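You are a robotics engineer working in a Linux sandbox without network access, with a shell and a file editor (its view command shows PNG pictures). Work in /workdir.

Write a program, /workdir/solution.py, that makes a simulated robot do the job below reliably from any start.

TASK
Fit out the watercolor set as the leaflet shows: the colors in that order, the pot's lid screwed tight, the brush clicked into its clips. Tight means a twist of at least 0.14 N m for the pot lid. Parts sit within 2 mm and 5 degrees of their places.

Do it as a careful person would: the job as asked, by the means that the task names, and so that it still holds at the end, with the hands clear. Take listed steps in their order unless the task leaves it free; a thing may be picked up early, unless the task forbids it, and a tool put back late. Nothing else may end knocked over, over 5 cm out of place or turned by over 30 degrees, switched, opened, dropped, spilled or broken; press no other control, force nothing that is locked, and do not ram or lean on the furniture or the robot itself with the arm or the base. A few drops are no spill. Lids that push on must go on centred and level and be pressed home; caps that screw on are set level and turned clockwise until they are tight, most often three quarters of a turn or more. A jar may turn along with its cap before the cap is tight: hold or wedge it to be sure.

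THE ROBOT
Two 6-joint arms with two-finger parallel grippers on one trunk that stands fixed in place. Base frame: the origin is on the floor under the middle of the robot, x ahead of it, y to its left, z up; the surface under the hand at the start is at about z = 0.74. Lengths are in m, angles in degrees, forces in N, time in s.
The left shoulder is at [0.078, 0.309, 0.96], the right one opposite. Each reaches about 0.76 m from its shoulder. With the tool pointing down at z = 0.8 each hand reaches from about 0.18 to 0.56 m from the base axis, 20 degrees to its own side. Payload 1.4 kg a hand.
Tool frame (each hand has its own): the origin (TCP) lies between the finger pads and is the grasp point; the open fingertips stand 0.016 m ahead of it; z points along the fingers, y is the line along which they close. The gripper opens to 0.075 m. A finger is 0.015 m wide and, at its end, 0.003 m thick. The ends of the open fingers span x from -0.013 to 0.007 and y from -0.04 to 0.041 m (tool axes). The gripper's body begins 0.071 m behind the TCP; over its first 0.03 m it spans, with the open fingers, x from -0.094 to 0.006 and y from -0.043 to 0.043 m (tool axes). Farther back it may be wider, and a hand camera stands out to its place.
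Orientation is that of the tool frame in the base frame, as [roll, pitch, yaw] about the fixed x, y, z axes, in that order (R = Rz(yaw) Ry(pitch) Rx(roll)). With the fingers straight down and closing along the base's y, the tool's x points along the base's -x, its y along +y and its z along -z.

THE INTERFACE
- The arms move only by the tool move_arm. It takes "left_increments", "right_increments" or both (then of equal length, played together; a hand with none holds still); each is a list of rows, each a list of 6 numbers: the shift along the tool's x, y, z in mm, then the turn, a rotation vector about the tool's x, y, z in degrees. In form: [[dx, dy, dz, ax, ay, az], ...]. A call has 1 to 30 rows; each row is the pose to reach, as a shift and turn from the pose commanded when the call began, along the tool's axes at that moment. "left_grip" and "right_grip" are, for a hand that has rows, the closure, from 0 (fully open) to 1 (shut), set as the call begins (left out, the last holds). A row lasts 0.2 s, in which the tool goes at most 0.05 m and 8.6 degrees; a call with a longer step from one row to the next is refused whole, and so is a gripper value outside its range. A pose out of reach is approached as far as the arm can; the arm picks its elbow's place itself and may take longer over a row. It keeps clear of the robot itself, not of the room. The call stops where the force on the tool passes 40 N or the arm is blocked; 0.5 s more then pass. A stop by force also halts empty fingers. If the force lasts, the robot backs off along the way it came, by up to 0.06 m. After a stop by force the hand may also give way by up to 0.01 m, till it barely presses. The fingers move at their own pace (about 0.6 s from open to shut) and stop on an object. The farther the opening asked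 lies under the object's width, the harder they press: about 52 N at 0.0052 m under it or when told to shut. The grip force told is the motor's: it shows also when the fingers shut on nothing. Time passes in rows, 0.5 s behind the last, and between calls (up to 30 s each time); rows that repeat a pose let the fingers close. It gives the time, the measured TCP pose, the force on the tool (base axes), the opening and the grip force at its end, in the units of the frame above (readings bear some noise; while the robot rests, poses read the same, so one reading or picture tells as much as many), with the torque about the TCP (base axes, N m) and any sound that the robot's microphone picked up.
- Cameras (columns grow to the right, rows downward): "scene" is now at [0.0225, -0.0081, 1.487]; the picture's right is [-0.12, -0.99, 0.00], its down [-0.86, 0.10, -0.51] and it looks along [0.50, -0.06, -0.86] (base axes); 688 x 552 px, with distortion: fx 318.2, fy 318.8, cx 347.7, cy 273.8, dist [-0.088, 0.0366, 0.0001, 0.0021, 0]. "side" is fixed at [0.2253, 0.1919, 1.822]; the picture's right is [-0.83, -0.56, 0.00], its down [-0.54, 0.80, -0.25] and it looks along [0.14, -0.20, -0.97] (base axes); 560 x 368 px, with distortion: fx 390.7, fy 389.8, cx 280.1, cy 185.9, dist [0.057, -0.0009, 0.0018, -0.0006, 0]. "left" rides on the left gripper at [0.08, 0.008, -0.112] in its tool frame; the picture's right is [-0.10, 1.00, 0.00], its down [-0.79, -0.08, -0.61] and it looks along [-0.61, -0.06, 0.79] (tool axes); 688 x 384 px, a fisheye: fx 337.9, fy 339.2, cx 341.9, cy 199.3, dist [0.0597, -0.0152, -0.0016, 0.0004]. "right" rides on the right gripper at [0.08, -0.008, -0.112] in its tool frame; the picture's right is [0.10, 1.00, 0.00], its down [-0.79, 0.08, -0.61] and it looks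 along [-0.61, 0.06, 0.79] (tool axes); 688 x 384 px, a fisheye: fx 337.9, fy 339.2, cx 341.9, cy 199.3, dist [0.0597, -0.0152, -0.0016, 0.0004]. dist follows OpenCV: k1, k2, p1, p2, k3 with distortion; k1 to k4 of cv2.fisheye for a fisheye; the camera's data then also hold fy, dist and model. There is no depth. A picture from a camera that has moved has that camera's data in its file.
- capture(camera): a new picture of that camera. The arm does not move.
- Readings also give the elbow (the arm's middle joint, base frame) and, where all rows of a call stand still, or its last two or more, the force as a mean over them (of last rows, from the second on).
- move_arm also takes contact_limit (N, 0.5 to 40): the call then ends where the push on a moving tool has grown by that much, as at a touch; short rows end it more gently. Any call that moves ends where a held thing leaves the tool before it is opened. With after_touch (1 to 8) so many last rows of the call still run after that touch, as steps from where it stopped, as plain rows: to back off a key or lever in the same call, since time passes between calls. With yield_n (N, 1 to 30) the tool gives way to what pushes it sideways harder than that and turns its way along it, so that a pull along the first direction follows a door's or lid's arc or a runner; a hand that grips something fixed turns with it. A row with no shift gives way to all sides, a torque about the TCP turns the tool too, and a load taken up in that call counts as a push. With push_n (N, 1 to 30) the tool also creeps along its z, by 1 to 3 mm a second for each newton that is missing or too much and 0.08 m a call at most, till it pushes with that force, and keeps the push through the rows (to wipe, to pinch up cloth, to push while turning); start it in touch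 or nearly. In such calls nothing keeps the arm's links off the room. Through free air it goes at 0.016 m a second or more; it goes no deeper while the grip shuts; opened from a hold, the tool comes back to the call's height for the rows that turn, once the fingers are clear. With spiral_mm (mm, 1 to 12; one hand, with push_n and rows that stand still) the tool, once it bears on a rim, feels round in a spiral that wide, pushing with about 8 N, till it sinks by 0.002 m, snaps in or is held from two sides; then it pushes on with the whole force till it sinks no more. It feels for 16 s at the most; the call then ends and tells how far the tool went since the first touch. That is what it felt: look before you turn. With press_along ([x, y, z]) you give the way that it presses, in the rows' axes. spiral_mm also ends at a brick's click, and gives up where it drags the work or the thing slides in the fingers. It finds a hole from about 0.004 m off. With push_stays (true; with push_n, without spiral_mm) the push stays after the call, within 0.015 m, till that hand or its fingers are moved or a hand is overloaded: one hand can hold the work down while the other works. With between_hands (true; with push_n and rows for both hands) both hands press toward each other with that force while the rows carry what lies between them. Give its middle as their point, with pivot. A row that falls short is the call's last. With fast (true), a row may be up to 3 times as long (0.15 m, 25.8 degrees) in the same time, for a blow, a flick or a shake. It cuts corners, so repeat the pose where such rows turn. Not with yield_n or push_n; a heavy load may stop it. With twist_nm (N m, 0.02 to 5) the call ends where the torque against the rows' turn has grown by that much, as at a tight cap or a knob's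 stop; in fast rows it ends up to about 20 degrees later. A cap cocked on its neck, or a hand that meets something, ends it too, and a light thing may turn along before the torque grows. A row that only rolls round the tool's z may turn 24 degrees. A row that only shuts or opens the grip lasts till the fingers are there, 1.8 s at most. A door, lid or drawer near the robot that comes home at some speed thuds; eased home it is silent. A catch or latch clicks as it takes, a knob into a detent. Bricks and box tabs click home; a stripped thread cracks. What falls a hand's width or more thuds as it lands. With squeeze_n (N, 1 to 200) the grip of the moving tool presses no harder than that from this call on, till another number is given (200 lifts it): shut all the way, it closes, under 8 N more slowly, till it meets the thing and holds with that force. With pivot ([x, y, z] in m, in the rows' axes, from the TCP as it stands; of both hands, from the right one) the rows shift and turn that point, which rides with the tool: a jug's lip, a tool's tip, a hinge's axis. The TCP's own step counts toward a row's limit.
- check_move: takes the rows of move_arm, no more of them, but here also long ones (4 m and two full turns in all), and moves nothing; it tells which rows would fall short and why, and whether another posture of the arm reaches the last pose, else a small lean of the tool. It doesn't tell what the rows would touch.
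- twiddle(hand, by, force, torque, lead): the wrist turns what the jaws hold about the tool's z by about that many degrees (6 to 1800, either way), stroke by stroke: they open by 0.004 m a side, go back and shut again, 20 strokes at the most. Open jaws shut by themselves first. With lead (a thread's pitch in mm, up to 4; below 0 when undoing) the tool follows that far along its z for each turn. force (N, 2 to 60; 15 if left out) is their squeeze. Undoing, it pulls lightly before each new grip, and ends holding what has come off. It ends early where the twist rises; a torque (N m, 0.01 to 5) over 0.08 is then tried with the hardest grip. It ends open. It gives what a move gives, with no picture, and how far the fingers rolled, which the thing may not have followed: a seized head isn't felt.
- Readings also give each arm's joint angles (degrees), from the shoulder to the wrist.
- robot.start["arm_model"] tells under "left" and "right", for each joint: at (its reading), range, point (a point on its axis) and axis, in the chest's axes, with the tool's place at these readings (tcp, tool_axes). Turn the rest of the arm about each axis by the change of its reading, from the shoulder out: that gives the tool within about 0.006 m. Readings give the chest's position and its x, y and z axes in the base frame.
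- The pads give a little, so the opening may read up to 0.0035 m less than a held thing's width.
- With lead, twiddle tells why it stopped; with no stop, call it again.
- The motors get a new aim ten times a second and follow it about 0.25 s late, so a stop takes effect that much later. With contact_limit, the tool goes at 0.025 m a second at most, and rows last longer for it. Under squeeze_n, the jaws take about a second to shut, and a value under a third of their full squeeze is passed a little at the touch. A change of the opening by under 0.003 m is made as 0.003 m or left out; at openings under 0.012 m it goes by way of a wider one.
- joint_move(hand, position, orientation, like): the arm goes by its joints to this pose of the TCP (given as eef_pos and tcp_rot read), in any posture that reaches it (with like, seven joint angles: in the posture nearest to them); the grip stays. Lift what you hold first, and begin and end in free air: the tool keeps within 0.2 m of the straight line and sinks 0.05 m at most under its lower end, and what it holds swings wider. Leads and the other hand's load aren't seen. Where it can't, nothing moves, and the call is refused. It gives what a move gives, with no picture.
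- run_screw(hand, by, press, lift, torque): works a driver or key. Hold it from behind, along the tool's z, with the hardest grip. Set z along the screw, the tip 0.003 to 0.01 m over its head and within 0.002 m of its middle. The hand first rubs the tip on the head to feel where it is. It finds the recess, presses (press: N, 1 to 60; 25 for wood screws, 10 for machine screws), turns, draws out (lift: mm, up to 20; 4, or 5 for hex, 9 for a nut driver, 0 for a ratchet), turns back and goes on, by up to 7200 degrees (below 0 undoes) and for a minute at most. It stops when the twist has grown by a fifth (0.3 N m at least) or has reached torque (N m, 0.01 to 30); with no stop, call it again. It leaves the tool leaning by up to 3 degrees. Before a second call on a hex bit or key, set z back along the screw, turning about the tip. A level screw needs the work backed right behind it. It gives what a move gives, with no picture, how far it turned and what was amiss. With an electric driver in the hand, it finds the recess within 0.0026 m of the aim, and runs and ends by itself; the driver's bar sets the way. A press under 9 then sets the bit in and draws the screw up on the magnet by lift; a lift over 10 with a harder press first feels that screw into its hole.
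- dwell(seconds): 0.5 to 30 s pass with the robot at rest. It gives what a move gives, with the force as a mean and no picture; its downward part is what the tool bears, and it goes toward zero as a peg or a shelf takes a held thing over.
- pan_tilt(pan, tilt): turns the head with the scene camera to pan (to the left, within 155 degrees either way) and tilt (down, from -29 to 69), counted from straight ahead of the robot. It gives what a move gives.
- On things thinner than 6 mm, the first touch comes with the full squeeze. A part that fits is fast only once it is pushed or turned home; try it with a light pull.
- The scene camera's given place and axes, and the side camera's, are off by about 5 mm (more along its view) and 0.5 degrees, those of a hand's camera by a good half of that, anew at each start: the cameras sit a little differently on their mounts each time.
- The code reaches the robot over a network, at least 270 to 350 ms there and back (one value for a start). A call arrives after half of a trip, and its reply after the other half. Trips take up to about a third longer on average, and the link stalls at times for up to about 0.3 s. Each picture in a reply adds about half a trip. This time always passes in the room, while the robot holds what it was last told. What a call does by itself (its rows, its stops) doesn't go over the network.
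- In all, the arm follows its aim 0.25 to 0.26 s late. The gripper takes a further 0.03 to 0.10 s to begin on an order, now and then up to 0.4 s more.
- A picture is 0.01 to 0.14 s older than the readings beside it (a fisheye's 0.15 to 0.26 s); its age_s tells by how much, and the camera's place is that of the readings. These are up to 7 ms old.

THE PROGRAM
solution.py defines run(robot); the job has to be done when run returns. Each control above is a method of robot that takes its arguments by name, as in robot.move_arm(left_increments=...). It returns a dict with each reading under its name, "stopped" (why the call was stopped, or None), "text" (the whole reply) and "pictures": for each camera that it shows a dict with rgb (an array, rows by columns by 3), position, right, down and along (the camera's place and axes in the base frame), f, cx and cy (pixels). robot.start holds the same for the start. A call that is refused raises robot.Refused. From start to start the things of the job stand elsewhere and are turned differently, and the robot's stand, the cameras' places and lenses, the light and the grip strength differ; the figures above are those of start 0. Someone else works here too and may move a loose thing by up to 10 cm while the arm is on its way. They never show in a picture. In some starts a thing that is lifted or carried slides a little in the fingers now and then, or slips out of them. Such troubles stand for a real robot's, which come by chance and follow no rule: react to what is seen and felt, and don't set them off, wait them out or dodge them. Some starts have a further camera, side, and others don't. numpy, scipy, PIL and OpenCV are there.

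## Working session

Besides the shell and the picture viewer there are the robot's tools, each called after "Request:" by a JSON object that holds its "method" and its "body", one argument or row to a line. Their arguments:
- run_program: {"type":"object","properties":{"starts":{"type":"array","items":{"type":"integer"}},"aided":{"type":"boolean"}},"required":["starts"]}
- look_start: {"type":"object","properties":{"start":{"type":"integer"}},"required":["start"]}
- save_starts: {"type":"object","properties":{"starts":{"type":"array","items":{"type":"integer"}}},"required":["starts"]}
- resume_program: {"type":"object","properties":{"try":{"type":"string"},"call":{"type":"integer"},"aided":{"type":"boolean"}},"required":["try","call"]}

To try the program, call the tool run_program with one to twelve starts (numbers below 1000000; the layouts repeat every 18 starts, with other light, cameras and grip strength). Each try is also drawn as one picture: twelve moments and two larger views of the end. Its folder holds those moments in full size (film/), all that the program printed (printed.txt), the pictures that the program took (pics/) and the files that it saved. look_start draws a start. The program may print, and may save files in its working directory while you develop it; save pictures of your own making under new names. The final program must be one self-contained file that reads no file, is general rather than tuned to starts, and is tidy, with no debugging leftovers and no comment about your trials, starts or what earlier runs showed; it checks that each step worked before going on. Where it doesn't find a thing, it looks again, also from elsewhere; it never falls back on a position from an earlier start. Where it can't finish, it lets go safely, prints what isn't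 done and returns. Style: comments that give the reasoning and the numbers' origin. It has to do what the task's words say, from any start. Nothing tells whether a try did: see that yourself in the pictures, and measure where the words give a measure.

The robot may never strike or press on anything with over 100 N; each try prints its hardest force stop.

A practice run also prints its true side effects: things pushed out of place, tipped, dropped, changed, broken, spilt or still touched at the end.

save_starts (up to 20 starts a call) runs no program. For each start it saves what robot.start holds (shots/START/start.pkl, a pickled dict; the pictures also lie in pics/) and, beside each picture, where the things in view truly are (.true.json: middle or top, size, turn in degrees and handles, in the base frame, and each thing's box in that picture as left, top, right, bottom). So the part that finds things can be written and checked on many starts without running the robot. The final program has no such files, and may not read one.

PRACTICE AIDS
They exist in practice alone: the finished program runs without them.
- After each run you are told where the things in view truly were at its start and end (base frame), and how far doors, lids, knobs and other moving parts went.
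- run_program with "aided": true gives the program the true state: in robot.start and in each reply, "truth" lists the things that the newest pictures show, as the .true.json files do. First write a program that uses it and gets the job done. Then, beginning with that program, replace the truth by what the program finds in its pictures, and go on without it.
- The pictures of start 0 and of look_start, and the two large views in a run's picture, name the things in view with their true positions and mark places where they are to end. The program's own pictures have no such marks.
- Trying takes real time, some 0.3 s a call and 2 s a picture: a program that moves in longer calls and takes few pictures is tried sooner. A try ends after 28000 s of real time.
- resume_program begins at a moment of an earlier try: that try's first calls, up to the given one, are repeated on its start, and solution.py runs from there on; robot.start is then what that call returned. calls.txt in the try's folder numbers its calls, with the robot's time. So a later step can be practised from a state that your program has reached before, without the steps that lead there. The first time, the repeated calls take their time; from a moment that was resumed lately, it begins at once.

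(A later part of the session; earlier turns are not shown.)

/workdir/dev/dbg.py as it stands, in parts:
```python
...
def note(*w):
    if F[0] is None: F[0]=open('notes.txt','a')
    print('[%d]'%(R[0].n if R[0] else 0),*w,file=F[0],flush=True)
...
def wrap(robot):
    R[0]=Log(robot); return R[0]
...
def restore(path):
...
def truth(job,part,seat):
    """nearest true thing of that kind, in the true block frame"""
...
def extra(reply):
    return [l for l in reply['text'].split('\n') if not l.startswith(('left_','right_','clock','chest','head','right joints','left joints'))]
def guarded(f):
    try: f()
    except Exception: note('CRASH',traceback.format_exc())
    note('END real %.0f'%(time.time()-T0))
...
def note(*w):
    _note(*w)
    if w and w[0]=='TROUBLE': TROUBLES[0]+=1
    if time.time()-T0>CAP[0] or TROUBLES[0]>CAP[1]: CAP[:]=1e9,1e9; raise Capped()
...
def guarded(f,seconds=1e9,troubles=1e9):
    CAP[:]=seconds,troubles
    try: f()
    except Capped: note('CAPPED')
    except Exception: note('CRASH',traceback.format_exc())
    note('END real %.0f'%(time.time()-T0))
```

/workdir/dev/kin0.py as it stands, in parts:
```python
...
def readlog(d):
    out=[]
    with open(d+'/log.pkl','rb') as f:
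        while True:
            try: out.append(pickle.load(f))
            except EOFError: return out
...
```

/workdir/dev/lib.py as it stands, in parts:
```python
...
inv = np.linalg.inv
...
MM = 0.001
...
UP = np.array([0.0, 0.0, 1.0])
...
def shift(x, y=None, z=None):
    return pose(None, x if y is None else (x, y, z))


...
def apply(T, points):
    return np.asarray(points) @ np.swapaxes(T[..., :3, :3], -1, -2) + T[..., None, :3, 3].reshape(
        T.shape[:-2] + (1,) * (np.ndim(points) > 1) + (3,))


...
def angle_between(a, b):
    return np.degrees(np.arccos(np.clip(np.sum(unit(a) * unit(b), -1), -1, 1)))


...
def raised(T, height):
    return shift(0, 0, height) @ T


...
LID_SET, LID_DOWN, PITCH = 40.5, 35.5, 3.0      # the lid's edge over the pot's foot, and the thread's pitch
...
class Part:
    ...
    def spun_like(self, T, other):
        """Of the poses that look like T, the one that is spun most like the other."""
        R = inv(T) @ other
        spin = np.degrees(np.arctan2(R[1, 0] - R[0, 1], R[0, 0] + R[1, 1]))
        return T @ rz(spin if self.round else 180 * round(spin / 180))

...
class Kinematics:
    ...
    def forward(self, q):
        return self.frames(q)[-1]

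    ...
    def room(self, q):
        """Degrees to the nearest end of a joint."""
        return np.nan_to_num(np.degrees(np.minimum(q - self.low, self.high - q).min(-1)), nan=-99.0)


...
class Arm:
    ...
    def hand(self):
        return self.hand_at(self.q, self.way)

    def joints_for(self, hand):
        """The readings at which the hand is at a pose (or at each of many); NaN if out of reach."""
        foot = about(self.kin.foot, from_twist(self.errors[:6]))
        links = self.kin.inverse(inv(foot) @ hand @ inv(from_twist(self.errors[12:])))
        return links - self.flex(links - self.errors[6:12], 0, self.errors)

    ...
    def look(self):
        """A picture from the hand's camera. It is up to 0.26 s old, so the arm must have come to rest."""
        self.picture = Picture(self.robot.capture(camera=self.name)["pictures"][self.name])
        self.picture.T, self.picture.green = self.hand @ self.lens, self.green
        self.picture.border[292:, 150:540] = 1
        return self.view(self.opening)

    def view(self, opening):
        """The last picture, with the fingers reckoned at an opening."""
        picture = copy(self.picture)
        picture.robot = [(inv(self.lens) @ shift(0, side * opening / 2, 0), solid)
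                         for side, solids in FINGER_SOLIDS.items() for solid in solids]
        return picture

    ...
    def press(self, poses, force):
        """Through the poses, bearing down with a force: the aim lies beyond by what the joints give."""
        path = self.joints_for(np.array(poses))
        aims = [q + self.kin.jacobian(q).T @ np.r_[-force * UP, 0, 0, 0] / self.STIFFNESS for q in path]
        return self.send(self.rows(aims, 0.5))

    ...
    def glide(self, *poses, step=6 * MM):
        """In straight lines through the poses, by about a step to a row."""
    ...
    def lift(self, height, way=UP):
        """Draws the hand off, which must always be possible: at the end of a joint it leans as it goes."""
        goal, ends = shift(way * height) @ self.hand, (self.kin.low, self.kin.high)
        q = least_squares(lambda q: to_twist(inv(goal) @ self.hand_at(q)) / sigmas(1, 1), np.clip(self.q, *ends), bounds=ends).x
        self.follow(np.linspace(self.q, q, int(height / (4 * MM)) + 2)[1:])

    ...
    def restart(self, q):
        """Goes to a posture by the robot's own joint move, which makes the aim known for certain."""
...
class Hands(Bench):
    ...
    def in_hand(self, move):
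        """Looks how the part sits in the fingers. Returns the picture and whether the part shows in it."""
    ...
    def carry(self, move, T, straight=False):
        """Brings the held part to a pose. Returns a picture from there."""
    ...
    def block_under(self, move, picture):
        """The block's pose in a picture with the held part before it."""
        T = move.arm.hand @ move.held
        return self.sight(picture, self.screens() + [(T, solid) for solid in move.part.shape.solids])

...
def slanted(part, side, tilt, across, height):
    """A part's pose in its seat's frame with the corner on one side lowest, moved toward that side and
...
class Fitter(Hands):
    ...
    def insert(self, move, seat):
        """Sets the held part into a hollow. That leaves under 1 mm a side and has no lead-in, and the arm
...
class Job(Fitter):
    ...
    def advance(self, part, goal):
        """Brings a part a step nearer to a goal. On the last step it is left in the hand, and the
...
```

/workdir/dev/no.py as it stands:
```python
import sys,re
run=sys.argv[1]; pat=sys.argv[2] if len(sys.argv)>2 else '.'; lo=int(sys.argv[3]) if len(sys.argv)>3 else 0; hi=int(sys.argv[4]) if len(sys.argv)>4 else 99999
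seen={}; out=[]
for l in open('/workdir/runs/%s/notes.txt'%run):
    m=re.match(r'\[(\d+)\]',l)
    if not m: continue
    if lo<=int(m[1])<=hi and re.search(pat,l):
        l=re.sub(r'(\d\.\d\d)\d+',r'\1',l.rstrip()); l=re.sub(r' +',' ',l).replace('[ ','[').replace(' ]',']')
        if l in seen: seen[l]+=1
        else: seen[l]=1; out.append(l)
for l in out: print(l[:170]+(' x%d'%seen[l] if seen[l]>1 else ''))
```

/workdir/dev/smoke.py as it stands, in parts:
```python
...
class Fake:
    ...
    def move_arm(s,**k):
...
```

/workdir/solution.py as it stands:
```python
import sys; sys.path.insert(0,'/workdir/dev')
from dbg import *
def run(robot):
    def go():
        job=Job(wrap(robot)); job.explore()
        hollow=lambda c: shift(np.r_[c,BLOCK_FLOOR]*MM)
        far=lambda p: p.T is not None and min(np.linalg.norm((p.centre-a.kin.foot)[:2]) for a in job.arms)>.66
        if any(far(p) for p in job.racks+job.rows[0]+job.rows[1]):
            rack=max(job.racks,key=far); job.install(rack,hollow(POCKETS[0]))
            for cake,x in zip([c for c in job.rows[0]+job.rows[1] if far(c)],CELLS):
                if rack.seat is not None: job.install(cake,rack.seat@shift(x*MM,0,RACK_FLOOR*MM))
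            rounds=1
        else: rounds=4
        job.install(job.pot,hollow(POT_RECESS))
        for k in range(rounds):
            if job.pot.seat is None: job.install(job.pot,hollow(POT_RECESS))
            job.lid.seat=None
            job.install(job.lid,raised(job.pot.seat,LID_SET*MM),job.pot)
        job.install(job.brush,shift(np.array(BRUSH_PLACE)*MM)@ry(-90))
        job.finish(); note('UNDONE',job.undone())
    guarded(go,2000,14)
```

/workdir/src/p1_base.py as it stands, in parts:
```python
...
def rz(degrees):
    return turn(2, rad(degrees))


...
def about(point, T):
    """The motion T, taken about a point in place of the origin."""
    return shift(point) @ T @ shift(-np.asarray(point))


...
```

```bash
cd /workdir; cat runs/026_start12/solution.py; ls runs/028_start63 runs/028_start60 runs/028_start57| grep -v "^$" | tr '\n' ' '; grep -n "MARK" runs/028_start6[03]/notes.txt runs/028_start57/notes.txt runs/028_start70/notes.txt; sed -n 1,12p runs/028_start63/calls.txt; python dev/no.py 028_start63 . 150 200 | cut -c1-200
```

```text
import sys,glob; sys.path.insert(0,'/workdir/dev')
from dbg import *
def flow(a,b):
    a,b=[cv2.cvtColor(x,cv2.COLOR_RGB2GRAY) for x in (a,b)]
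    p=cv2.goodFeaturesToTrack(b[:130],80,.01,8); q,ok,_=cv2.calcOpticalFlowPyrLK(b,a,p,None,maxLevel=4)
    return np.median((q-p)[ok[:,0]>0,0],0)
def run(robot):
    wrap(robot); job=restore(sorted(glob.glob('/workdir/runs/023_start12/ck_*'))[-1]); arm=job.arms[1]
    arm.restart(rad([20,50,60,20,95,0]))
    def go(a,b,pace=1,n=4):
        arm.swing([rad(a)],.6); arm.send([arm.aim]*5); arm.swing([rad(b)],pace)
        ims=[robot.capture(camera='right')['pictures']['right']['rgb'] for _ in range(n)]
        print(a[1:4],b[1:4],pace,'z %.0f'%(arm.hand[2,3]*1e3),np.array([flow(i,ims[-1]) for i in ims[:-1]]).round(1).tolist())
    A,B=[16,55,56,12,92,3],[25,73,29,22,99,9]
    go(A,B); go(A,B,.5); go(A,B,.25); go(B,A)
    go([25,73,56-15,22,99,9],[25,73,29,22,99,9])
    go([25,55,29,22,99,9],[25,73,29,22,99,9])
    go([25,73,29,22,99,9],[25,55,29,22,99,9])
    go([25,40,75,22,99,9],[25,58,48,22,99,9])
    go([25,25,100,32,99,9],[25,43,73,32,99,9])
    go([25,5,120,42,99,9],[25,23,93,42,99,9])
runs/028_start57: calls.txt ck_0086.pkl ck_0122.pkl ck_0159.pkl ck_0184.pkl ck_0207.pkl ck_0233.pkl film film.png keep_0086_pictures.pkl log.pkl notes.txt pics printed.txt raw solution.py runs/028_start60: calls.txt ck_0079.pkl ck_0103.pkl ck_0170.pkl ck_0190.pkl ck_0219.pkl film film.png keep_0079_pictures.pkl log.pkl notes.txt pics printed.txt raw solution.py runs/028_start63: calls.txt ck_0084.pkl ck_0151.pkl ck_0291.pkl ck_0314.pkl ck_0336.pkl ck_0363.pkl film film.png keep_0084_pictures.pkl log.pkl notes.txt pics printed.txt raw solution.py runs/028_start60/notes.txt:20:[79] MARK pot real 354 clock 167.6
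runs/028_start60/notes.txt:41:[103] MARK lid real 468 clock 246.2
runs/028_start60/notes.txt:115:[170] MARK lid real 707 clock 379.6
runs/028_start60/notes.txt:137:[190] MARK lid real 769 clock 416.3
runs/028_start60/notes.txt:166:[219] MARK pot real 847 clock 469.2
runs/028_start63/notes.txt:20:[84] MARK pot real 345 clock 179.7
runs/028_start63/notes.txt:54:[151] MARK lid real 635 clock 374.3
runs/028_start63/notes.txt:202:[291] MARK lid real 1132 clock 668.7
runs/028_start63/notes.txt:225:[314] MARK lid real 1187 clock 714.3
runs/028_start63/notes.txt:247:[336] MARK lid real 1243 clock 760.4
runs/028_start63/notes.txt:269:[363] MARK brush real 1326 clock 820.2
runs/028_start57/notes.txt:20:[86] MARK pot real 380 clock 196.0
runs/028_start57/notes.txt:44:[122] MARK lid real 539 clock 305.6
runs/028_start57/notes.txt:90:[159] MARK lid real 681 clock 380.9
runs/028_start57/notes.txt:112:[184] MARK lid real 761 clock 433.7
runs/028_start57/notes.txt:134:[207] MARK lid real 830 clock 479.3
runs/028_start57/notes.txt:164:[233] MARK brush real 914 clock 528.6
runs/028_start70/notes.txt:21:[78] MARK pot real 377 clock 166.6
runs/028_start70/notes.txt:58:[144] MARK lid real 667 clock 361.6
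runs/028_start70/notes.txt:96:[175] MARK lid real 771 clock 422.1
runs/028_start70/notes.txt:118:[195] MARK lid real 841 clock 462.8
runs/028_start70/notes.txt:143:[219] MARK lid real 914 clock 513.2
runs/028_start70/notes.txt:165:[239] MARK brush real 987 clock 555.2
1 1.6 s joint_move
2 3.7 s joint_move
3 5.0 s pan_tilt
4 5.3 s capture
5 9.1 s move_arm
6 12.0 s move_arm
7 12.3 s capture
8 16.5 s move_arm
9 16.8 s capture
10 21.9 s move_arm
11 22.2 s capture
12 26.6 s move_arm
[151] sight 0.76/404 [-0.6 -0.2 0.4 -0.1 0.2 -0.2]
[151] JUDGE pot seated 0.72/0.80 wrong 8 0.61 free 0.71/0.80 [0.3 -0.4 0.5 -0.1 0.1 0.] [0.2 -0.5 0.3 -0. 0. -2.]
[151] TRUE pot [0. -0.5 0.7] tilt 0 yaw -20.0 [0.75, 0.79]
[151] MARK lid real 635 clock 374.3
[151] PLAN lid right w 43 lean 8 8 cost 0.3 last
[155] inspect lid merit 0.80 0.79 [0.2 0.4 -0. -0. 0. -0.] foot 740.0
[156] settle [-0.7 -0.3 -1.]
[158] closed 42.0 of 43 [0.8 -0.2 0.6 0.1 0.4 -0.1]
[159] in hand 0.75 0.77 [0.4 -0.1 0.2 -0.1 -0.5 0.]
[159] bite off 0.4 [-0.6 0. -0.4]
[160] costs [0.4 0.4 99. 99. 3.9 3.9 102.6 102.6]
[160] insert (1, -1) 1
[162] in hand 0.72 0.74 [0. 0. 0. -0.1 -0. 0.]
[162] sight 0.75/290 [-0.3 -0.2 0.1 -0.3 0.2 0.]
[163] level [2.6 4.5 5.5 0. -0.7 0.] [0.4, -0.5, 1.0]
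[164] in hand 0.72 0.79 [-0. 0.1 0. 0.1 -0. -0.]
[164] sight 0.74/351 [-0.3 -3.2 -0.1 -0. 0.3 0.1]
[164] set [0.8 -2. 5.5] tilt 1
[164] TRUE lid [0.7 -2.1 6.4] tilt 0 yaw 54.0 [0.79, 0.81]
[165] insert (1, 1) 1
[167] in hand 0.71 0.76 [-0. -0.1 0. -0.1 0.1 0.]
[167] sight 0.80/363 [-1.8 -0.8 0.8 -0.2 0.3 -0.1]
[168] level [2.8 -3.4 5.8 0.2 -1. -0.4] [-0.4, -0.8, 0.7]
[169] in hand 0.71 0.78 [-0. 0. 0. 0. -0.1 -0.]
[169] sight 0.76/369 [-2.4 2.1 -0.2 -0. 0.3 -0.3]
[169] set [-3.9 -1.6 6.7] tilt 1
[169] TRUE lid [-4.3 -1.6 6.4] tilt 1 yaw 53.0 [0.8, 0.81]
[170] insert (1, -1) 1
[172] in hand 0.74 0.78 [0. 0. 0. 0.1 -0. -0.]
[172] sight 0.74/290 [-1.2 -0.7 0.6 -0.4 0.4 -0.]
[173] level [2.1 3.7 5.5 0.1 -1.1 0.3] [2.1, 1.2, 1.3]
[174] in hand 0.73 0.79 [-0. -0. 0. -0. -0. 0.]
[174] sight 0.77/361 [-0.2 -2.1 0.3 -0.2 0.1 0.]
[174] set [0.1 -2.7 5.4] tilt 1
[174] TRUE lid [-0.4 -3. 6.4] tilt 1 yaw 54.0 [0.79, 0.81]
[175] insert (1, -1) 1
[177] in hand 0.72 0.72 [0. -0.1 0. -0.1 0. 0.]
[177] sight 0.74/293 [-0.9 -0.1 0.9 -0.2 0.2 -0.1]
[178] level [2.1 2.5 4.8 0.1 -1.2 0.2] [2.0, 1.7, 1.9]
[179] in hand 0.71 0.77 [-0.1 0. -0. -0. 0.1 -0.]
[179] sight 0.77/366 [-0.4 -2.6 0.4 -0.1 0.4 0.1]
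[179] set [-0.5 -0.8 5.6] tilt 1
[179] TRUE lid [-0.2 -1. 6.4] tilt 1 yaw 54.0 [0.79, 0.81]
[180] TROUBLE the lid doesn't go in
[182] in hand 0.74 0.78 [0. -0.1 0.1 -0.1 -0.1 0.]
[186] PLAN lid right w 43 lean 8 8 cost 1.0 last
[190] inspect lid merit 0.79 0.80 [0.6 -0.6 -1.1 -0. 0. -0.] foot 738.9
[191] settle [1.4 0.8 0.8]
[193] closed 41.6 of 43 [0.1 1.8 -1.1 -0.2 0.1 -0.2]
[194] in hand 0.64 0.78 [0. 0. -0.1 -0. -0.2 -0.]
[194] bite off -0.9 [-0.1 0.2 0.9]
[195] costs [0.5 0.4 99. 99. 4. 3.9 6.1 102.6]
[195] insert (1, -1) 1
[197] in hand 0.74 0.77 [0.2 -0. -0. -0. -0.5 0.]
[197] sight 0.76/282 [-0.4 0.1 0.5 -0.3 0.1 0.]
[198] level [3.8 3. 4.3 -0.1 -0.8 0.3] [1.8, 1.7, 2.7]
[199] in hand 0.77 0.83 [0.1 0. -0.1 0.1 -0.2 -0.]
[199] sight 0.76/365 [-0.2 -2.9 -0.2 -0. 0.1 0.2]
[199] set [-1.2 -1.5 4.9] tilt 1
[199] TRUE lid [-1.3 -1.9 6.4] tilt 1 yaw -66.0 [0.79, 0.81]
[200] insert (1, 1) 1
```

```bash
cd /workdir; cat > solution.py <<'EOF'
import sys,glob; sys.path.insert(0,'/workdir/dev')
from dbg import *
CK={63:151,60:103,57:122,70:144}
def which(robot):
    import kin0
    for s,n in CK.items():
        L={r['n']:r for nm,kw,r in kin0.readlog('/workdir/runs/028_start%d'%s)[1:]}
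        r=[L[k] for k in range(n,n-6,-1) if 'right_eef_pos' in L[k]][0]
        if abs(r['clock']-robot.start['clock'])<8: return '/workdir/runs/028_start%d/ck_%04d.pkl'%(s,n)
def run(robot):
    def go():
        ck=which(robot); wrap(robot); job=restore(ck); part=job.lid
        seat=raised(job.pot.seat,LID_SET*MM)
        move=job.advance(part,job.block@seat); arm=move.arm
        spin=part.spun_like(np.eye(4),inv(job.block@seat)@move.end)
        for k,off in enumerate([(0,0),(3,0),(0,3),(-3,0),(0,-3),(2,2)]):
            pic=job.carry(move,job.block@raised(seat,.021)@spin,k>0)
            S=job.block_under(move,pic)@seat
            at=lambda z:S@shift(off[0]*MM,off[1]*MM,z*MM)@spin@inv(move.held)
            arm.glide(at(13),at(6.5),step=2.5*MM)
            down=(-arm.kin.forward(arm.aim)[2,:3]).tolist()
            t=arm.clock
            r=arm.robot.move_arm(**{arm.name+'_increments':[[0]*6]*2},push_n=8,spiral_mm=6,press_along=down)
            arm.note(r); note('SPIRAL',off,'%.1fs'%(arm.clock-t),r['stopped'],extra(r),r[arm.name+'_force'])
            pic,_=job.in_hand(move)
            T=inv(job.block_under(move,pic)@seat)@arm.hand@move.held
            note('set',(apply(T,part.middle)-part.middle)/MM,'tilt %.0f'%angle_between(T[:3,2],UP)); truth(job,part,seat); truth(job,job.pot,job.pot.seat)
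            arm.aim=arm.q; arm.lift(.025); arm.restart(arm.q)
        print(open('notes.txt').read())
    guarded(go,2000,14)
EOF
python - <<'EOF'
import re
print(open('/workdir/dev/kin0.py').read()[:2500])
EOF
```

```text
import numpy as np, pickle, time, os
from scipy.spatial.transform import Rotation as Rot
def rz(a): return Rot.from_euler('z',a,degrees=True).as_matrix()
def ry(a): return Rot.from_euler('y',a,degrees=True).as_matrix()
def rx(a): return Rot.from_euler('x',a,degrees=True).as_matrix()
def pose(R,p):
    T=np.eye(4); T[:3,:3]=R; T[:3,3]=p; return T
DOWN=np.diag([-1.,1,-1])
class Kin:
    def __init__(s,m,chest):
        k=[0,1,3,4,5,6]
        s.at=np.radians(np.array(m['at'])[k]); s.rng=np.radians(np.array(m['range'])[k])
        s.pt=np.array(m['point'])[k]+chest; s.ax=np.array(m['axis'])[k]; s.ax/=np.linalg.norm(s.ax,axis=1)[:,None]
        u,_,v=np.linalg.svd(np.array(m['tool_axes']).T)
        s.T0=pose(u@v,np.array(m['tcp'])+chest)
    def fk(s,q,jac=False):
        T=np.eye(4); A=[];P=[]
        for i in range(6):
            A.append(T[:3,:3]@s.ax[i]); P.append(T[:3,:3]@s.pt[i]+T[:3,3])
            R=Rot.from_rotvec(s.ax[i]*(q[i]-s.at[i])).as_matrix()
            T=T@pose(R,s.pt[i]-R@s.pt[i])
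        T=T@s.T0
        if not jac: return T
        A=np.array(A);P=np.array(P)
        return T,np.vstack([np.cross(A,T[:3,3]-P).T,A.T]),A,P
    def ik(s,Tg,q0):
        q=q0.copy()
        for it in range(60):
            T,J,_,_=s.fk(q,True)
            e=np.r_[Tg[:3,3]-T[:3,3],Rot.from_matrix(Tg[:3,:3]@T[:3,:3].T).as_rotvec()]
            if np.abs(e).max()<1e-6: break
            d=np.linalg.solve(J.T@J+1e-6*np.eye(6),J.T@e)
            d*=min(1,0.4/np.abs(d).max())
            q=np.clip(q+d,s.rng[:,0]+0.02,s.rng[:,1]-0.02)
        return q,np.abs(e).max()<1e-4
def rpy(R): return Rot.from_matrix(R).as_euler('xyz',degrees=True).tolist()
def Tread(r,h): return pose(Rot.from_euler('xyz',r[h+'_tcp_rot'],degrees=True).as_matrix(),r[h+'_eef_pos'])
def qread(r,h): return np.radians(np.array(r[h+'_joint angles'])[[0,1,3,4,5,6]])
class Log:
    def __init__(s,robot):
        s.r=robot; s.start=robot.start; s.Refused=robot.Refused; s.f=open('log.pkl','wb'); s.n=0
        pickle.dump(('start',{},robot.start),s.f); s.f.flush()
    def __getattr__(s,name):
        def f(**kw):
            s.n+=1
            r=getattr(s.r,name)(**kw)
            s.last=r; s.clock=r.get("clock",getattr(s,"__dict__").get("clock")); rr=dict(r); rr['pictures']={k:{a:b for a,b in v.items() if a!='rgb'} for k,v in r['pictures'].items()}; rr['n']=s.n
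            pickle.dump((name,kw,rr),s.f); s.f.flush()
            return r
        return f
def readlog(d):
    out=[]
    with open(d+'/log.pkl
```

```bash
cd /workdir; python - <<'EOF'
s=open('solution.py').read()
a=s.index('def which'); b=s.index('def run')
s=s[:a]+'''def which(robot):
    print(os.getcwd(),list(robot.start)[:6])
    import kin0
    for s,n in CK.items():
        L={r['n']:r for nm,kw,r in kin0.readlog('/workdir/runs/028_start%d'%s)[1:]}
        if 'pictures' in robot.start and robot.start['pictures']:
            k=list(robot.start['pictures'])[0]
            if k in L[n]['pictures'] and np.allclose(L[n]['pictures'][k]['position'],robot.start['pictures'][k]['position'],atol=3e-3): return '/workdir/runs/028_start%d/ck_%04d.pkl'%(s,n)
'''+s[b:]
open('solution.py','w').write(s)
EOF
for s in 63:151 60:103 57:122 70:144; do sed -n "${s#*:}p" runs/028_start${s%:*}/calls.txt; done
```

```text
151 374.6 s capture
103 246.5 s capture
122 306.0 s capture
144 362.0 s capture
```

Request:
{"method": "resume_program", "body": {
  "try": "028_start63",
  "call": 151,
  "aided": true
}}

```text
start 63: the program ran to its end; ended at 549 s after 52 calls; force stops 0; side effects: pal lid is still touched; picture: runs/029_start63/film.png
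truly, at the start (base frame, m): paint set block middle [0.555, -0.007, 0.755], turned -175.0 degrees; pan rack middle [0.544, 0.268, 0.754], turned -90.0 degrees; pan rack middle [0.339, 0.215, 0.751], turned 81.0 degrees; watercolor cake middle [0.466, 0.227, 0.755], turned -93.0 degrees; watercolor cake middle [0.378, 0.03, 0.747], turned -16.0 degrees; watercolor cake middle [0.458, 0.301, 0.755], turned -114.0 degrees; watercolor cake middle [0.583, 0.354, 0.755], turned 40.0 degrees; watercolor cake middle [0.328, 0.0, 0.747], turned -32.0 degrees; watercolor cake middle [0.683, 0.122, 0.747], turned 105.0 degrees; watercolor cake middle [0.474, 0.356, 0.755], turned 35.0 degrees; watercolor cake middle [0.681, 0.197, 0.747], turned 167.0 degrees; water pot middle [0.599, -0.43, 0.758], turned -178.0 degrees; mixing dish middle [0.49, -0.298, 0.757], turned -101.0 degrees; pot lid middle [0.344, -0.134, 0.746], turned -159.0 degrees; travel brush middle [0.451, -0.23, 0.761], turned -103.0 degrees; pan board middle [0.5, 0.253, 0.744], turned -90.0 degrees
truly, at the end (base frame, m): paint set block middle [0.555, -0.006, 0.755], turned -175.0 degrees; pan rack middle [0.544, 0.268, 0.754], turned -90.0 degrees; pan rack middle [0.339, 0.215, 0.751], turned 81.0 degrees; watercolor cake middle [0.466, 0.227, 0.755], turned -93.0 degrees; watercolor cake middle [0.378, 0.03, 0.747], turned -16.0 degrees; watercolor cake middle [0.458, 0.301, 0.755], turned -114.0 degrees; watercolor cake middle [0.583, 0.354, 0.755], turned 40.0 degrees; watercolor cake middle [0.328, 0.0, 0.747], turned -32.0 degrees; watercolor cake middle [0.683, 0.122, 0.747], turned 105.0 degrees; watercolor cake middle [0.474, 0.356, 0.755], turned 35.0 degrees; watercolor cake middle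 [0.681, 0.197, 0.747], turned 167.0 degrees; water pot middle [0.493, -0.057, 0.777], turned 163.0 degrees; mixing dish middle [0.49, -0.298, 0.757], turned -101.0 degrees; pot lid middle [0.493, -0.058, 0.8], turned -122.0 degrees; travel brush middle [0.453, -0.229, 0.763], turned -97.0 degrees; brush and pot board middle [0.522, -0.256, 0.751], turned -103.0 degrees
 commanded pose is now the measured one ['the right tool went since the first touch: [-0.0008, -0.0014, -0.0052]', 'stopped in row 2 (right hand): it sank and bears again, or is held from two sides; the commanded pose is now the measured one'] [0.2, 1.0, -0.1]
[173] in hand 0.74 0.81 [-0.1 -0.   0.   0.   0.3 -0. ]
[173] sight 0.76/377 [-1.2  0.9 -0.5 -0.2  0.2 -0.2]
[173] set [1.6 1.2 0.4] tilt 3
[173] TRUE lid [1.9 0.8 0.4] tilt 3 yaw 54.0 [0.792, 0.808]
[173] TRUE pot [-0.1  1.   1.4] tilt 3 yaw -22.0 [0.753, 0.801]
[177] in hand 0.73 0.81 [-0.  0.  0. -0.  0.  0.]
[177] sight 0.77/361 [-0.9 -0.7 -0.1 -0.2  0.3 -0.1]
[179] SPIRAL (0, 3) 18.4s None ['the right tool went since the first touch: [-0.0011, 0.0003, 0.0001]'] [-5.1, -4.8, 8.2]
[180] in hand 0.71 0.79 [-0.1 -0.   0.  -0.1  0.2  0. ]
[180] sight 0.75/374 [ 0.5 -2.2 -3.1 -0.2 -0.  -0. ]
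[180] set [-0.3  0.9 -0.6] tilt 2
[180] TRUE lid [-0.   1.   0.4] tilt 2 yaw 54.0 [0.792, 0.807]
[180] TRUE pot [-1.1  0.1  0.4] tilt 1 yaw -22.0 [0.752, 0.8]
[184] in hand 0.72 0.76 [-0.   0.1  0.   0.1  0.1 -0. ]
[184] sight 0.77/355 [-0.8 -0.8 -0.3 -0.1  0.2 -0.1]
[186] SPIRAL (-3, 0) 18.0s None ['the right tool went since the first touch: [-0.0011, -0.0016, -0.0001]'] [3.6, 0.5, 9.8]
[187] in hand 0.72 0.78 [-0. -0.  0.  0.  0.  0.]
[187] sight 0.77/371 [ 0.7 -3.5 -2.7  0.1  0.2  0.2]
[187] set [-0.9  1.4 -0.5] tilt 2
[187] TRUE lid [-1.   1.1  0.4] tilt 1 yaw 54.0 [0.793, 0.807]
[187] TRUE pot [-1.1  1.1  0.4] tilt 1 yaw -22.0 [0.753, 0.8]
[191] in hand 0.68 0.78 [-0.  0.  0.  0. -0. -0.]
[191] sight 0.79/363 [-0.9 -1.1 -0.2 -0.1  0.1  0. ]
[193] SPIRAL (0, -3) 18.4s None ['the right tool went since the first touch: [0.0004, 0.0016, 0.0004]'] [-6.3, -5.8, 9.4]
[194] in hand 0.72 0.80 [-0.  -0.1  0.  -0.1  0.1  0. ]
[194] sight 0.73/331 [-0.6 -3.4 -2.5 -0.3  0.1  0. ]
[194] set [-1.3 -2.4 -0.2] tilt 2
[194] TRUE lid [-1.3 -1.9  0.4] tilt 3 yaw 53.0 [0.792, 0.808]
[194] TRUE pot [-1.2 -0.9  1.4] tilt 3 yaw -23.0 [0.752, 0.801]
[198] in hand 0.70 0.78 [-0.   0.   0.   0.1  0.1 -0. ]
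[198] sight 0.79/371 [-1.5 -1.3  0.6 -0.2  0.3 -0. ]
[200] SPIRAL (2, 2) 17.9s None ['the right tool went since the first touch: [0.0023, 0.0003, -0.0049]'] [4.8, 3.9, 11.4]
[201] in hand 0.75 0.79 [-0.1 -0.   0.  -0.1  0.5  0. ]
[201] sight 0.75/380 [-0.9 -0.3 -2.7 -0.   0.2  0. ]
[201] set [ 0.2  1.6 -0.8] tilt 3
[201] TRUE lid [0.  2.  0.4] tilt 1 yaw 53.0 [0.792, 0.807]
[201] TRUE pot [0.  2.  0.4] tilt 1 yaw -23.0 [0.752, 0.8]
```

```bash
cd /workdir; grep "SPIRAL\|TRUE\|\] set" runs/029_start63/notes.txt | cut -c1-330 | head -12
```

```text
[156] settle [-0.9 -1.8 -1.6]
[157] settle [-0.9 -0.5 -0.7]
[165] SPIRAL (0, 0) 17.7s None ['the right tool went since the first touch: [0.0006, 0.0022, -0.0003]'] [-4.2, -3.3, 10.1]
[166] set [-1.7 -2.4  4.8] tilt 1
[166] TRUE lid [-1.4 -2.9  5.4] tilt 2 yaw 55.0 [0.797, 0.812]
[166] TRUE pot [-1.2 -0.9  0.4] tilt 0 yaw -22.0 [0.753, 0.799]
[172] SPIRAL (3, 0) 12.3s stopped in row 2 (right hand): it sank and bears again, or is held from two sides; the commanded pose is now the measured one ['the right tool went since the first touch: [-0.0008, -0.0014, -0.0052]', 'stopped in row 2 (right hand): it sank and bears again, or is held from two sides; the commanded pose 
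[173] set [1.6 1.2 0.4] tilt 3
[173] TRUE lid [1.9 0.8 0.4] tilt 3 yaw 54.0 [0.792, 0.808]
[173] TRUE pot [-0.1  1.   1.4] tilt 3 yaw -22.0 [0.753, 0.801]
[179] SPIRAL (0, 3) 18.4s None ['the right tool went since the first touch: [-0.0011, 0.0003, 0.0001]'] [-5.1, -4.8, 8.2]
[180] set [-0.3  0.9 -0.6] tilt 2
```

```bash
cd /workdir; python - <<'EOF'
s=open('solution.py').read()
a=s.index('        for k,off in'); b=s.index('    guarded(go')
s=s[:a]+'''        def rel(tag):
            tr={t['name']:t for t in R[0].last['truth']}; l,p=tr['pot lid'],tr['water pot']
            d=job.block[:3,:3].T@(np.array(l['centre'])-p['centre'])*1e3-(0,0,23)
            pic=arm.view(arm.opening)
            note('REL',tag,d,'tilts',l['tilt'],p['tilt'],'yaw',l['yaw']-p['yaw']); return d
        for k,off in enumerate([(0,0),(0,0),(2,0),(0,2),(-2,0),(0,-2),(0,0),(3,3),(-3,-3)]):
            if k==6: arm.lift(.1)
            pic=job.carry(move,job.block@raised(seat,.021)@spin,k not in(0,6))
            S=job.block_under(move,pic)@seat
            at=lambda z:S@shift(off[0]*MM,off[1]*MM,z*MM)@spin@inv(move.held)
            arm.glide(at(14),at(8),step=2.5*MM); arm.look(); rel('over %s'%(off,))
            down=(-arm.kin.forward(arm.aim)[2,:3]).tolist()
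            t=arm.clock
            r=arm.robot.move_arm(**{arm.name+'_increments':[[0]*6]*12},push_n=4,press_along=down)
            arm.note(r); arm.look(); d=rel('pushed')
            if d[2]>2.5:
                r=arm.robot.move_arm(**{arm.name+'_increments':[[0]*6]*2},push_n=8,spiral_mm=8,press_along=down)
                arm.note(r); note('SPIRAL','%.1fs'%(arm.clock-t),r['stopped'] and r['stopped'][30:60],extra(r)[0][-30:],r[arm.name+'_force'])
                arm.look(); rel('spiral')
            arm.aim=arm.q; arm.lift(.025); arm.restart(arm.q)
'''+s[b:]
open('solution.py','w').write(s)
EOF
```

```text
(no output)
```

Request:
{"method": "resume_program", "body": {
  "try": "028_start63",
  "call": 151,
  "aided": true
}}

```text
start 63: the program ran to its end; ended at 524 s after 83 calls; force stops 0; side effects: pal lid is still touched; picture: runs/030_start63/film.png
truly, at the start (base frame, m): paint set block middle [0.555, -0.007, 0.755], turned -175.0 degrees; pan rack middle [0.544, 0.268, 0.754], turned -90.0 degrees; pan rack middle [0.339, 0.215, 0.751], turned 81.0 degrees; watercolor cake middle [0.466, 0.227, 0.755], turned -93.0 degrees; watercolor cake middle [0.378, 0.03, 0.747], turned -16.0 degrees; watercolor cake middle [0.458, 0.301, 0.755], turned -114.0 degrees; watercolor cake middle [0.583, 0.354, 0.755], turned 40.0 degrees; watercolor cake middle [0.328, 0.0, 0.747], turned -32.0 degrees; watercolor cake middle [0.683, 0.122, 0.747], turned 105.0 degrees; watercolor cake middle [0.474, 0.356, 0.755], turned 35.0 degrees; watercolor cake middle [0.681, 0.197, 0.747], turned 167.0 degrees; water pot middle [0.599, -0.43, 0.758], turned -178.0 degrees; mixing dish middle [0.49, -0.298, 0.757], turned -101.0 degrees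; pot lid middle [0.344, -0.134, 0.746], turned -159.0 degrees; travel brush middle [0.451, -0.23, 0.761], turned -103.0 degrees; pan board middle [0.5, 0.253, 0.744], turned -90.0 degrees
truly, at the end (base frame, m): paint set block middle [0.555, -0.007, 0.755], turned -175.0 degrees; pan rack middle [0.544, 0.268, 0.754], turned -90.0 degrees; pan rack middle [0.339, 0.215, 0.751], turned 81.0 degrees; watercolor cake middle [0.466, 0.227, 0.755], turned -93.0 degrees; watercolor cake middle [0.378, 0.03, 0.747], turned -16.0 degrees; watercolor cake middle [0.458, 0.301, 0.755], turned -114.0 degrees; watercolor cake middle [0.583, 0.354, 0.755], turned 40.0 degrees; watercolor cake middle [0.328, 0.0, 0.747], turned -32.0 degrees; watercolor cake middle [0.683, 0.122, 0.747], turned 105.0 degrees; watercolor cake middle [0.474, 0.356, 0.755], turned 35.0 degrees; watercolor cake middle [0.681, 0.197, 0.747], turned 167.0 degrees; water pot middle [0.493, -0.054, 0.791], turned 165.0 degrees; mixing dish middle [0.49, -0.298, 0.757], turned -101.0 degrees; pot lid middle [0.494, -0.054, 0.814], turned -122.0 degrees; travel brush middle [0.453, -0.229, 0.763], turned -97.0 degrees; brush and pot board middle [0.522, -0.256, 0.751], turned -103.0 degrees
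/workdir/runs/030_start63 ['stopped', 'text', 'clock', 'left_eef_pos', 'left_tcp_rot', 'left_force']
```

```bash
cd /workdir; grep "SPIRAL\|REL\|CRASH\|Error" runs/030_start63/notes.txt | cut -c1-200
```

```text
[164] REL over (0, 0) [ 1.  -0.1  9. ] tilts 1 0 yaw -286.0
[166] REL pushed [0. 0. 0.] tilts 0 0 yaw -286.0
[172] REL over (0, 0) [0. 0. 0.] tilts 1 1 yaw -286.0
[174] REL pushed [0. 0. 0.] tilts 1 1 yaw -286.0
[180] REL over (2, 0) [0. 0. 0.] tilts 1 1 yaw -286.0
[182] REL pushed [0. 0. 1.] tilts 1 1 yaw -286.0
[188] REL over (0, 2) [0. 0. 0.] tilts 1 1 yaw -286.0
[190] REL pushed [0. 0. 0.] tilts 1 1 yaw -286.0
[196] REL over (-2, 0) [0. 0. 0.] tilts 1 1 yaw -287.0
[198] REL pushed [0. 0. 1.] tilts 1 1 yaw -287.0
[204] REL over (0, -2) [0. 0. 1.] tilts 1 1 yaw -286.0
[206] REL pushed [0. 0. 1.] tilts 1 1 yaw -286.0
[214] REL over (0, 0) [0. 0. 1.] tilts 1 1 yaw -287.0
[216] REL pushed [-1.   0.1  1. ] tilts 1 1 yaw -287.0
[222] REL over (3, 3) [0. 0. 0.] tilts 2 2 yaw -286.0
[224] REL pushed [0. 0. 0.] tilts 2 2 yaw -286.0
[230] REL over (-3, -3) [0. 0. 0.] tilts 1 1 yaw -287.0
[232] REL pushed [0. 0. 1.] tilts 0 0 yaw -287.0
```

```bash
cd /workdir; python - <<'EOF'
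s=open('solution.py').read()
a=s.index('        for k,off in'); b=s.index('    guarded(go')
s=s[:a]+'''        T0=job.block@seat
        def feasible(side,tilt): return arm.kin.room(arm.joints_for(T0@slanted(part,side,tilt,5,0)@spin@inv(move.held)))
        sides=[(1,1),(1,-1),(-1,1),(-1,-1)]; rooms=[feasible(x,2.6) for x in sides]; note('rooms',rooms); side=sides[int(np.argmax(rooms))]
        for k,off in enumerate([(0,0),(2.5,0),(0,2.5),(-2.5,0),(0,-2.5),(2,2),(-2,2),(2,-2),(-2,-2),(0,0)]):
            tilt=2.6
            pic=job.carry(move,job.block@seat@slanted(part,side,tilt,6,21)@spin,k>0)
            d=rel('hover')
            if d[2]<8:
                note('STILL ON'); break
            S=job.block_under(move,pic)@seat@shift(off[0]*MM,off[1]*MM,0)
            keys=((tilt,6,12),(tilt,6,0.5),(tilt,-3.5,0.5),(0,-3,0),(0,-1,-2))
            arm.glide(*[S@slanted(part,side,*key)@spin@inv(move.held) for key in keys],step=2.5*MM)
            pic,_=job.in_hand(move)
            T=inv(job.block_under(move,pic)@seat)@arm.hand@move.held
            note('set',(apply(T,part.middle)-part.middle)/MM,'tilt %.0f'%angle_between(T[:3,2],UP))
            d=rel('HOOK %s %s'%(side,off))
            if d[2]<3:
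                h=arm.hand; c=apply(h@move.held,(0,0,0))
                arm.press([h],10); arm.press([about(c,rz(a))@h for a in range(0,41,5)],10); arm.press([about(c,rz(40))@h],0)
            arm.lift(.022)
'''+s[b:]
open('solution.py','w').write(s)
EOF
grep -n "def about\|def rz\|def raised" -A4 src/p1_base.py
```

```text
84:def rz(degrees):
85-    return turn(2, rad(degrees))
86-
87-
88-def from_twist(v):
--
114:def about(point, T):
115-    """The motion T, taken about a point in place of the origin."""
116-    return shift(point) @ T @ shift(-np.asarray(point))
117-
118-
--
132:def raised(T, height):
133-    return shift(0, 0, height) @ T
134-
135-
136-def sigmas(shift_mm, turn_deg):
```

Request:
{"method": "resume_program", "body": {
  "try": "028_start63",
  "call": 151,
  "aided": true
}}

```text
start 63: the program ran to its end; ended at 412 s after 20 calls; force stops 0; side effects: pal lid is still touched; picture: runs/031_start63/film.png
truly, at the start (base frame, m): paint set block middle [0.555, -0.007, 0.755], turned -175.0 degrees; pan rack middle [0.544, 0.268, 0.754], turned -90.0 degrees; pan rack middle [0.339, 0.215, 0.751], turned 81.0 degrees; watercolor cake middle [0.466, 0.227, 0.755], turned -93.0 degrees; watercolor cake middle [0.378, 0.03, 0.747], turned -16.0 degrees; watercolor cake middle [0.458, 0.301, 0.755], turned -114.0 degrees; watercolor cake middle [0.583, 0.354, 0.755], turned 40.0 degrees; watercolor cake middle [0.328, 0.0, 0.747], turned -32.0 degrees; watercolor cake middle [0.683, 0.122, 0.747], turned 105.0 degrees; watercolor cake middle [0.474, 0.356, 0.755], turned 35.0 degrees; watercolor cake middle [0.681, 0.197, 0.747], turned 167.0 degrees; water pot middle [0.599, -0.43, 0.758], turned -178.0 degrees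; mixing dish middle [0.49, -0.298, 0.757], turned -101.0 degrees; pot lid middle [0.344, -0.134, 0.746], turned -159.0 degrees; travel brush middle [0.451, -0.23, 0.761], turned -103.0 degrees; pan board middle [0.5, 0.253, 0.744], turned -90.0 degrees
truly, at the end (base frame, m): paint set block middle [0.555, -0.007, 0.755], turned -175.0 degrees; pan rack middle [0.544, 0.268, 0.754], turned -90.0 degrees; pan rack middle [0.339, 0.215, 0.751], turned 81.0 degrees; watercolor cake middle [0.466, 0.227, 0.755], turned -93.0 degrees; watercolor cake middle [0.378, 0.03, 0.747], turned -16.0 degrees; watercolor cake middle [0.458, 0.301, 0.755], turned -114.0 degrees; watercolor cake middle [0.583, 0.354, 0.755], turned 40.0 degrees; watercolor cake middle [0.328, 0.0, 0.747], turned -32.0 degrees; watercolor cake middle [0.683, 0.122, 0.747], turned 105.0 degrees; watercolor cake middle [0.474, 0.356, 0.755], turned 35.0 degrees; watercolor cake middle [0.681, 0.197, 0.747], turned 167.0 degrees; water pot middle [0.49, -0.058, 0.803], turned 162.0 degrees; mixing dish middle [0.49, -0.298, 0.757], turned -101.0 degrees; pot lid middle [0.485, -0.063, 0.826], turned -121.0 degrees; travel brush middle [0.453, -0.229, 0.763], turned -97.0 degrees; brush and pot board middle [0.522, -0.256, 0.751], turned -103.0 degrees
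/workdir/runs/031_start63 ['stopped', 'text', 'clock', 'left_eef_pos', 'left_tcp_rot', 'left_force']
```

```bash
cd /workdir; grep "SPIRAL\|REL\|CRASH\|Error\|rooms\|STILL\|\] set " runs/031_start63/notes.txt | cut -c1-200
```

```text
[160] rooms [np.float64(57.151284673051464), np.float64(31.857464667294703), np.float64(-99.0), np.float64(-99.0)]
[162] REL hover [ 8.5  5.3 27. ] tilts 17 0 yaw -286.0
[165] set [-1.2  1.  -0. ] tilt 1
[165] REL HOOK (1, 1) (0, 0) [0. 0. 0.] tilts 0 0 yaw -287.0
[171] REL hover [ 5.4  4.5 -0. ] tilts 16 16 yaw -283.0
[171] STILL ON
```

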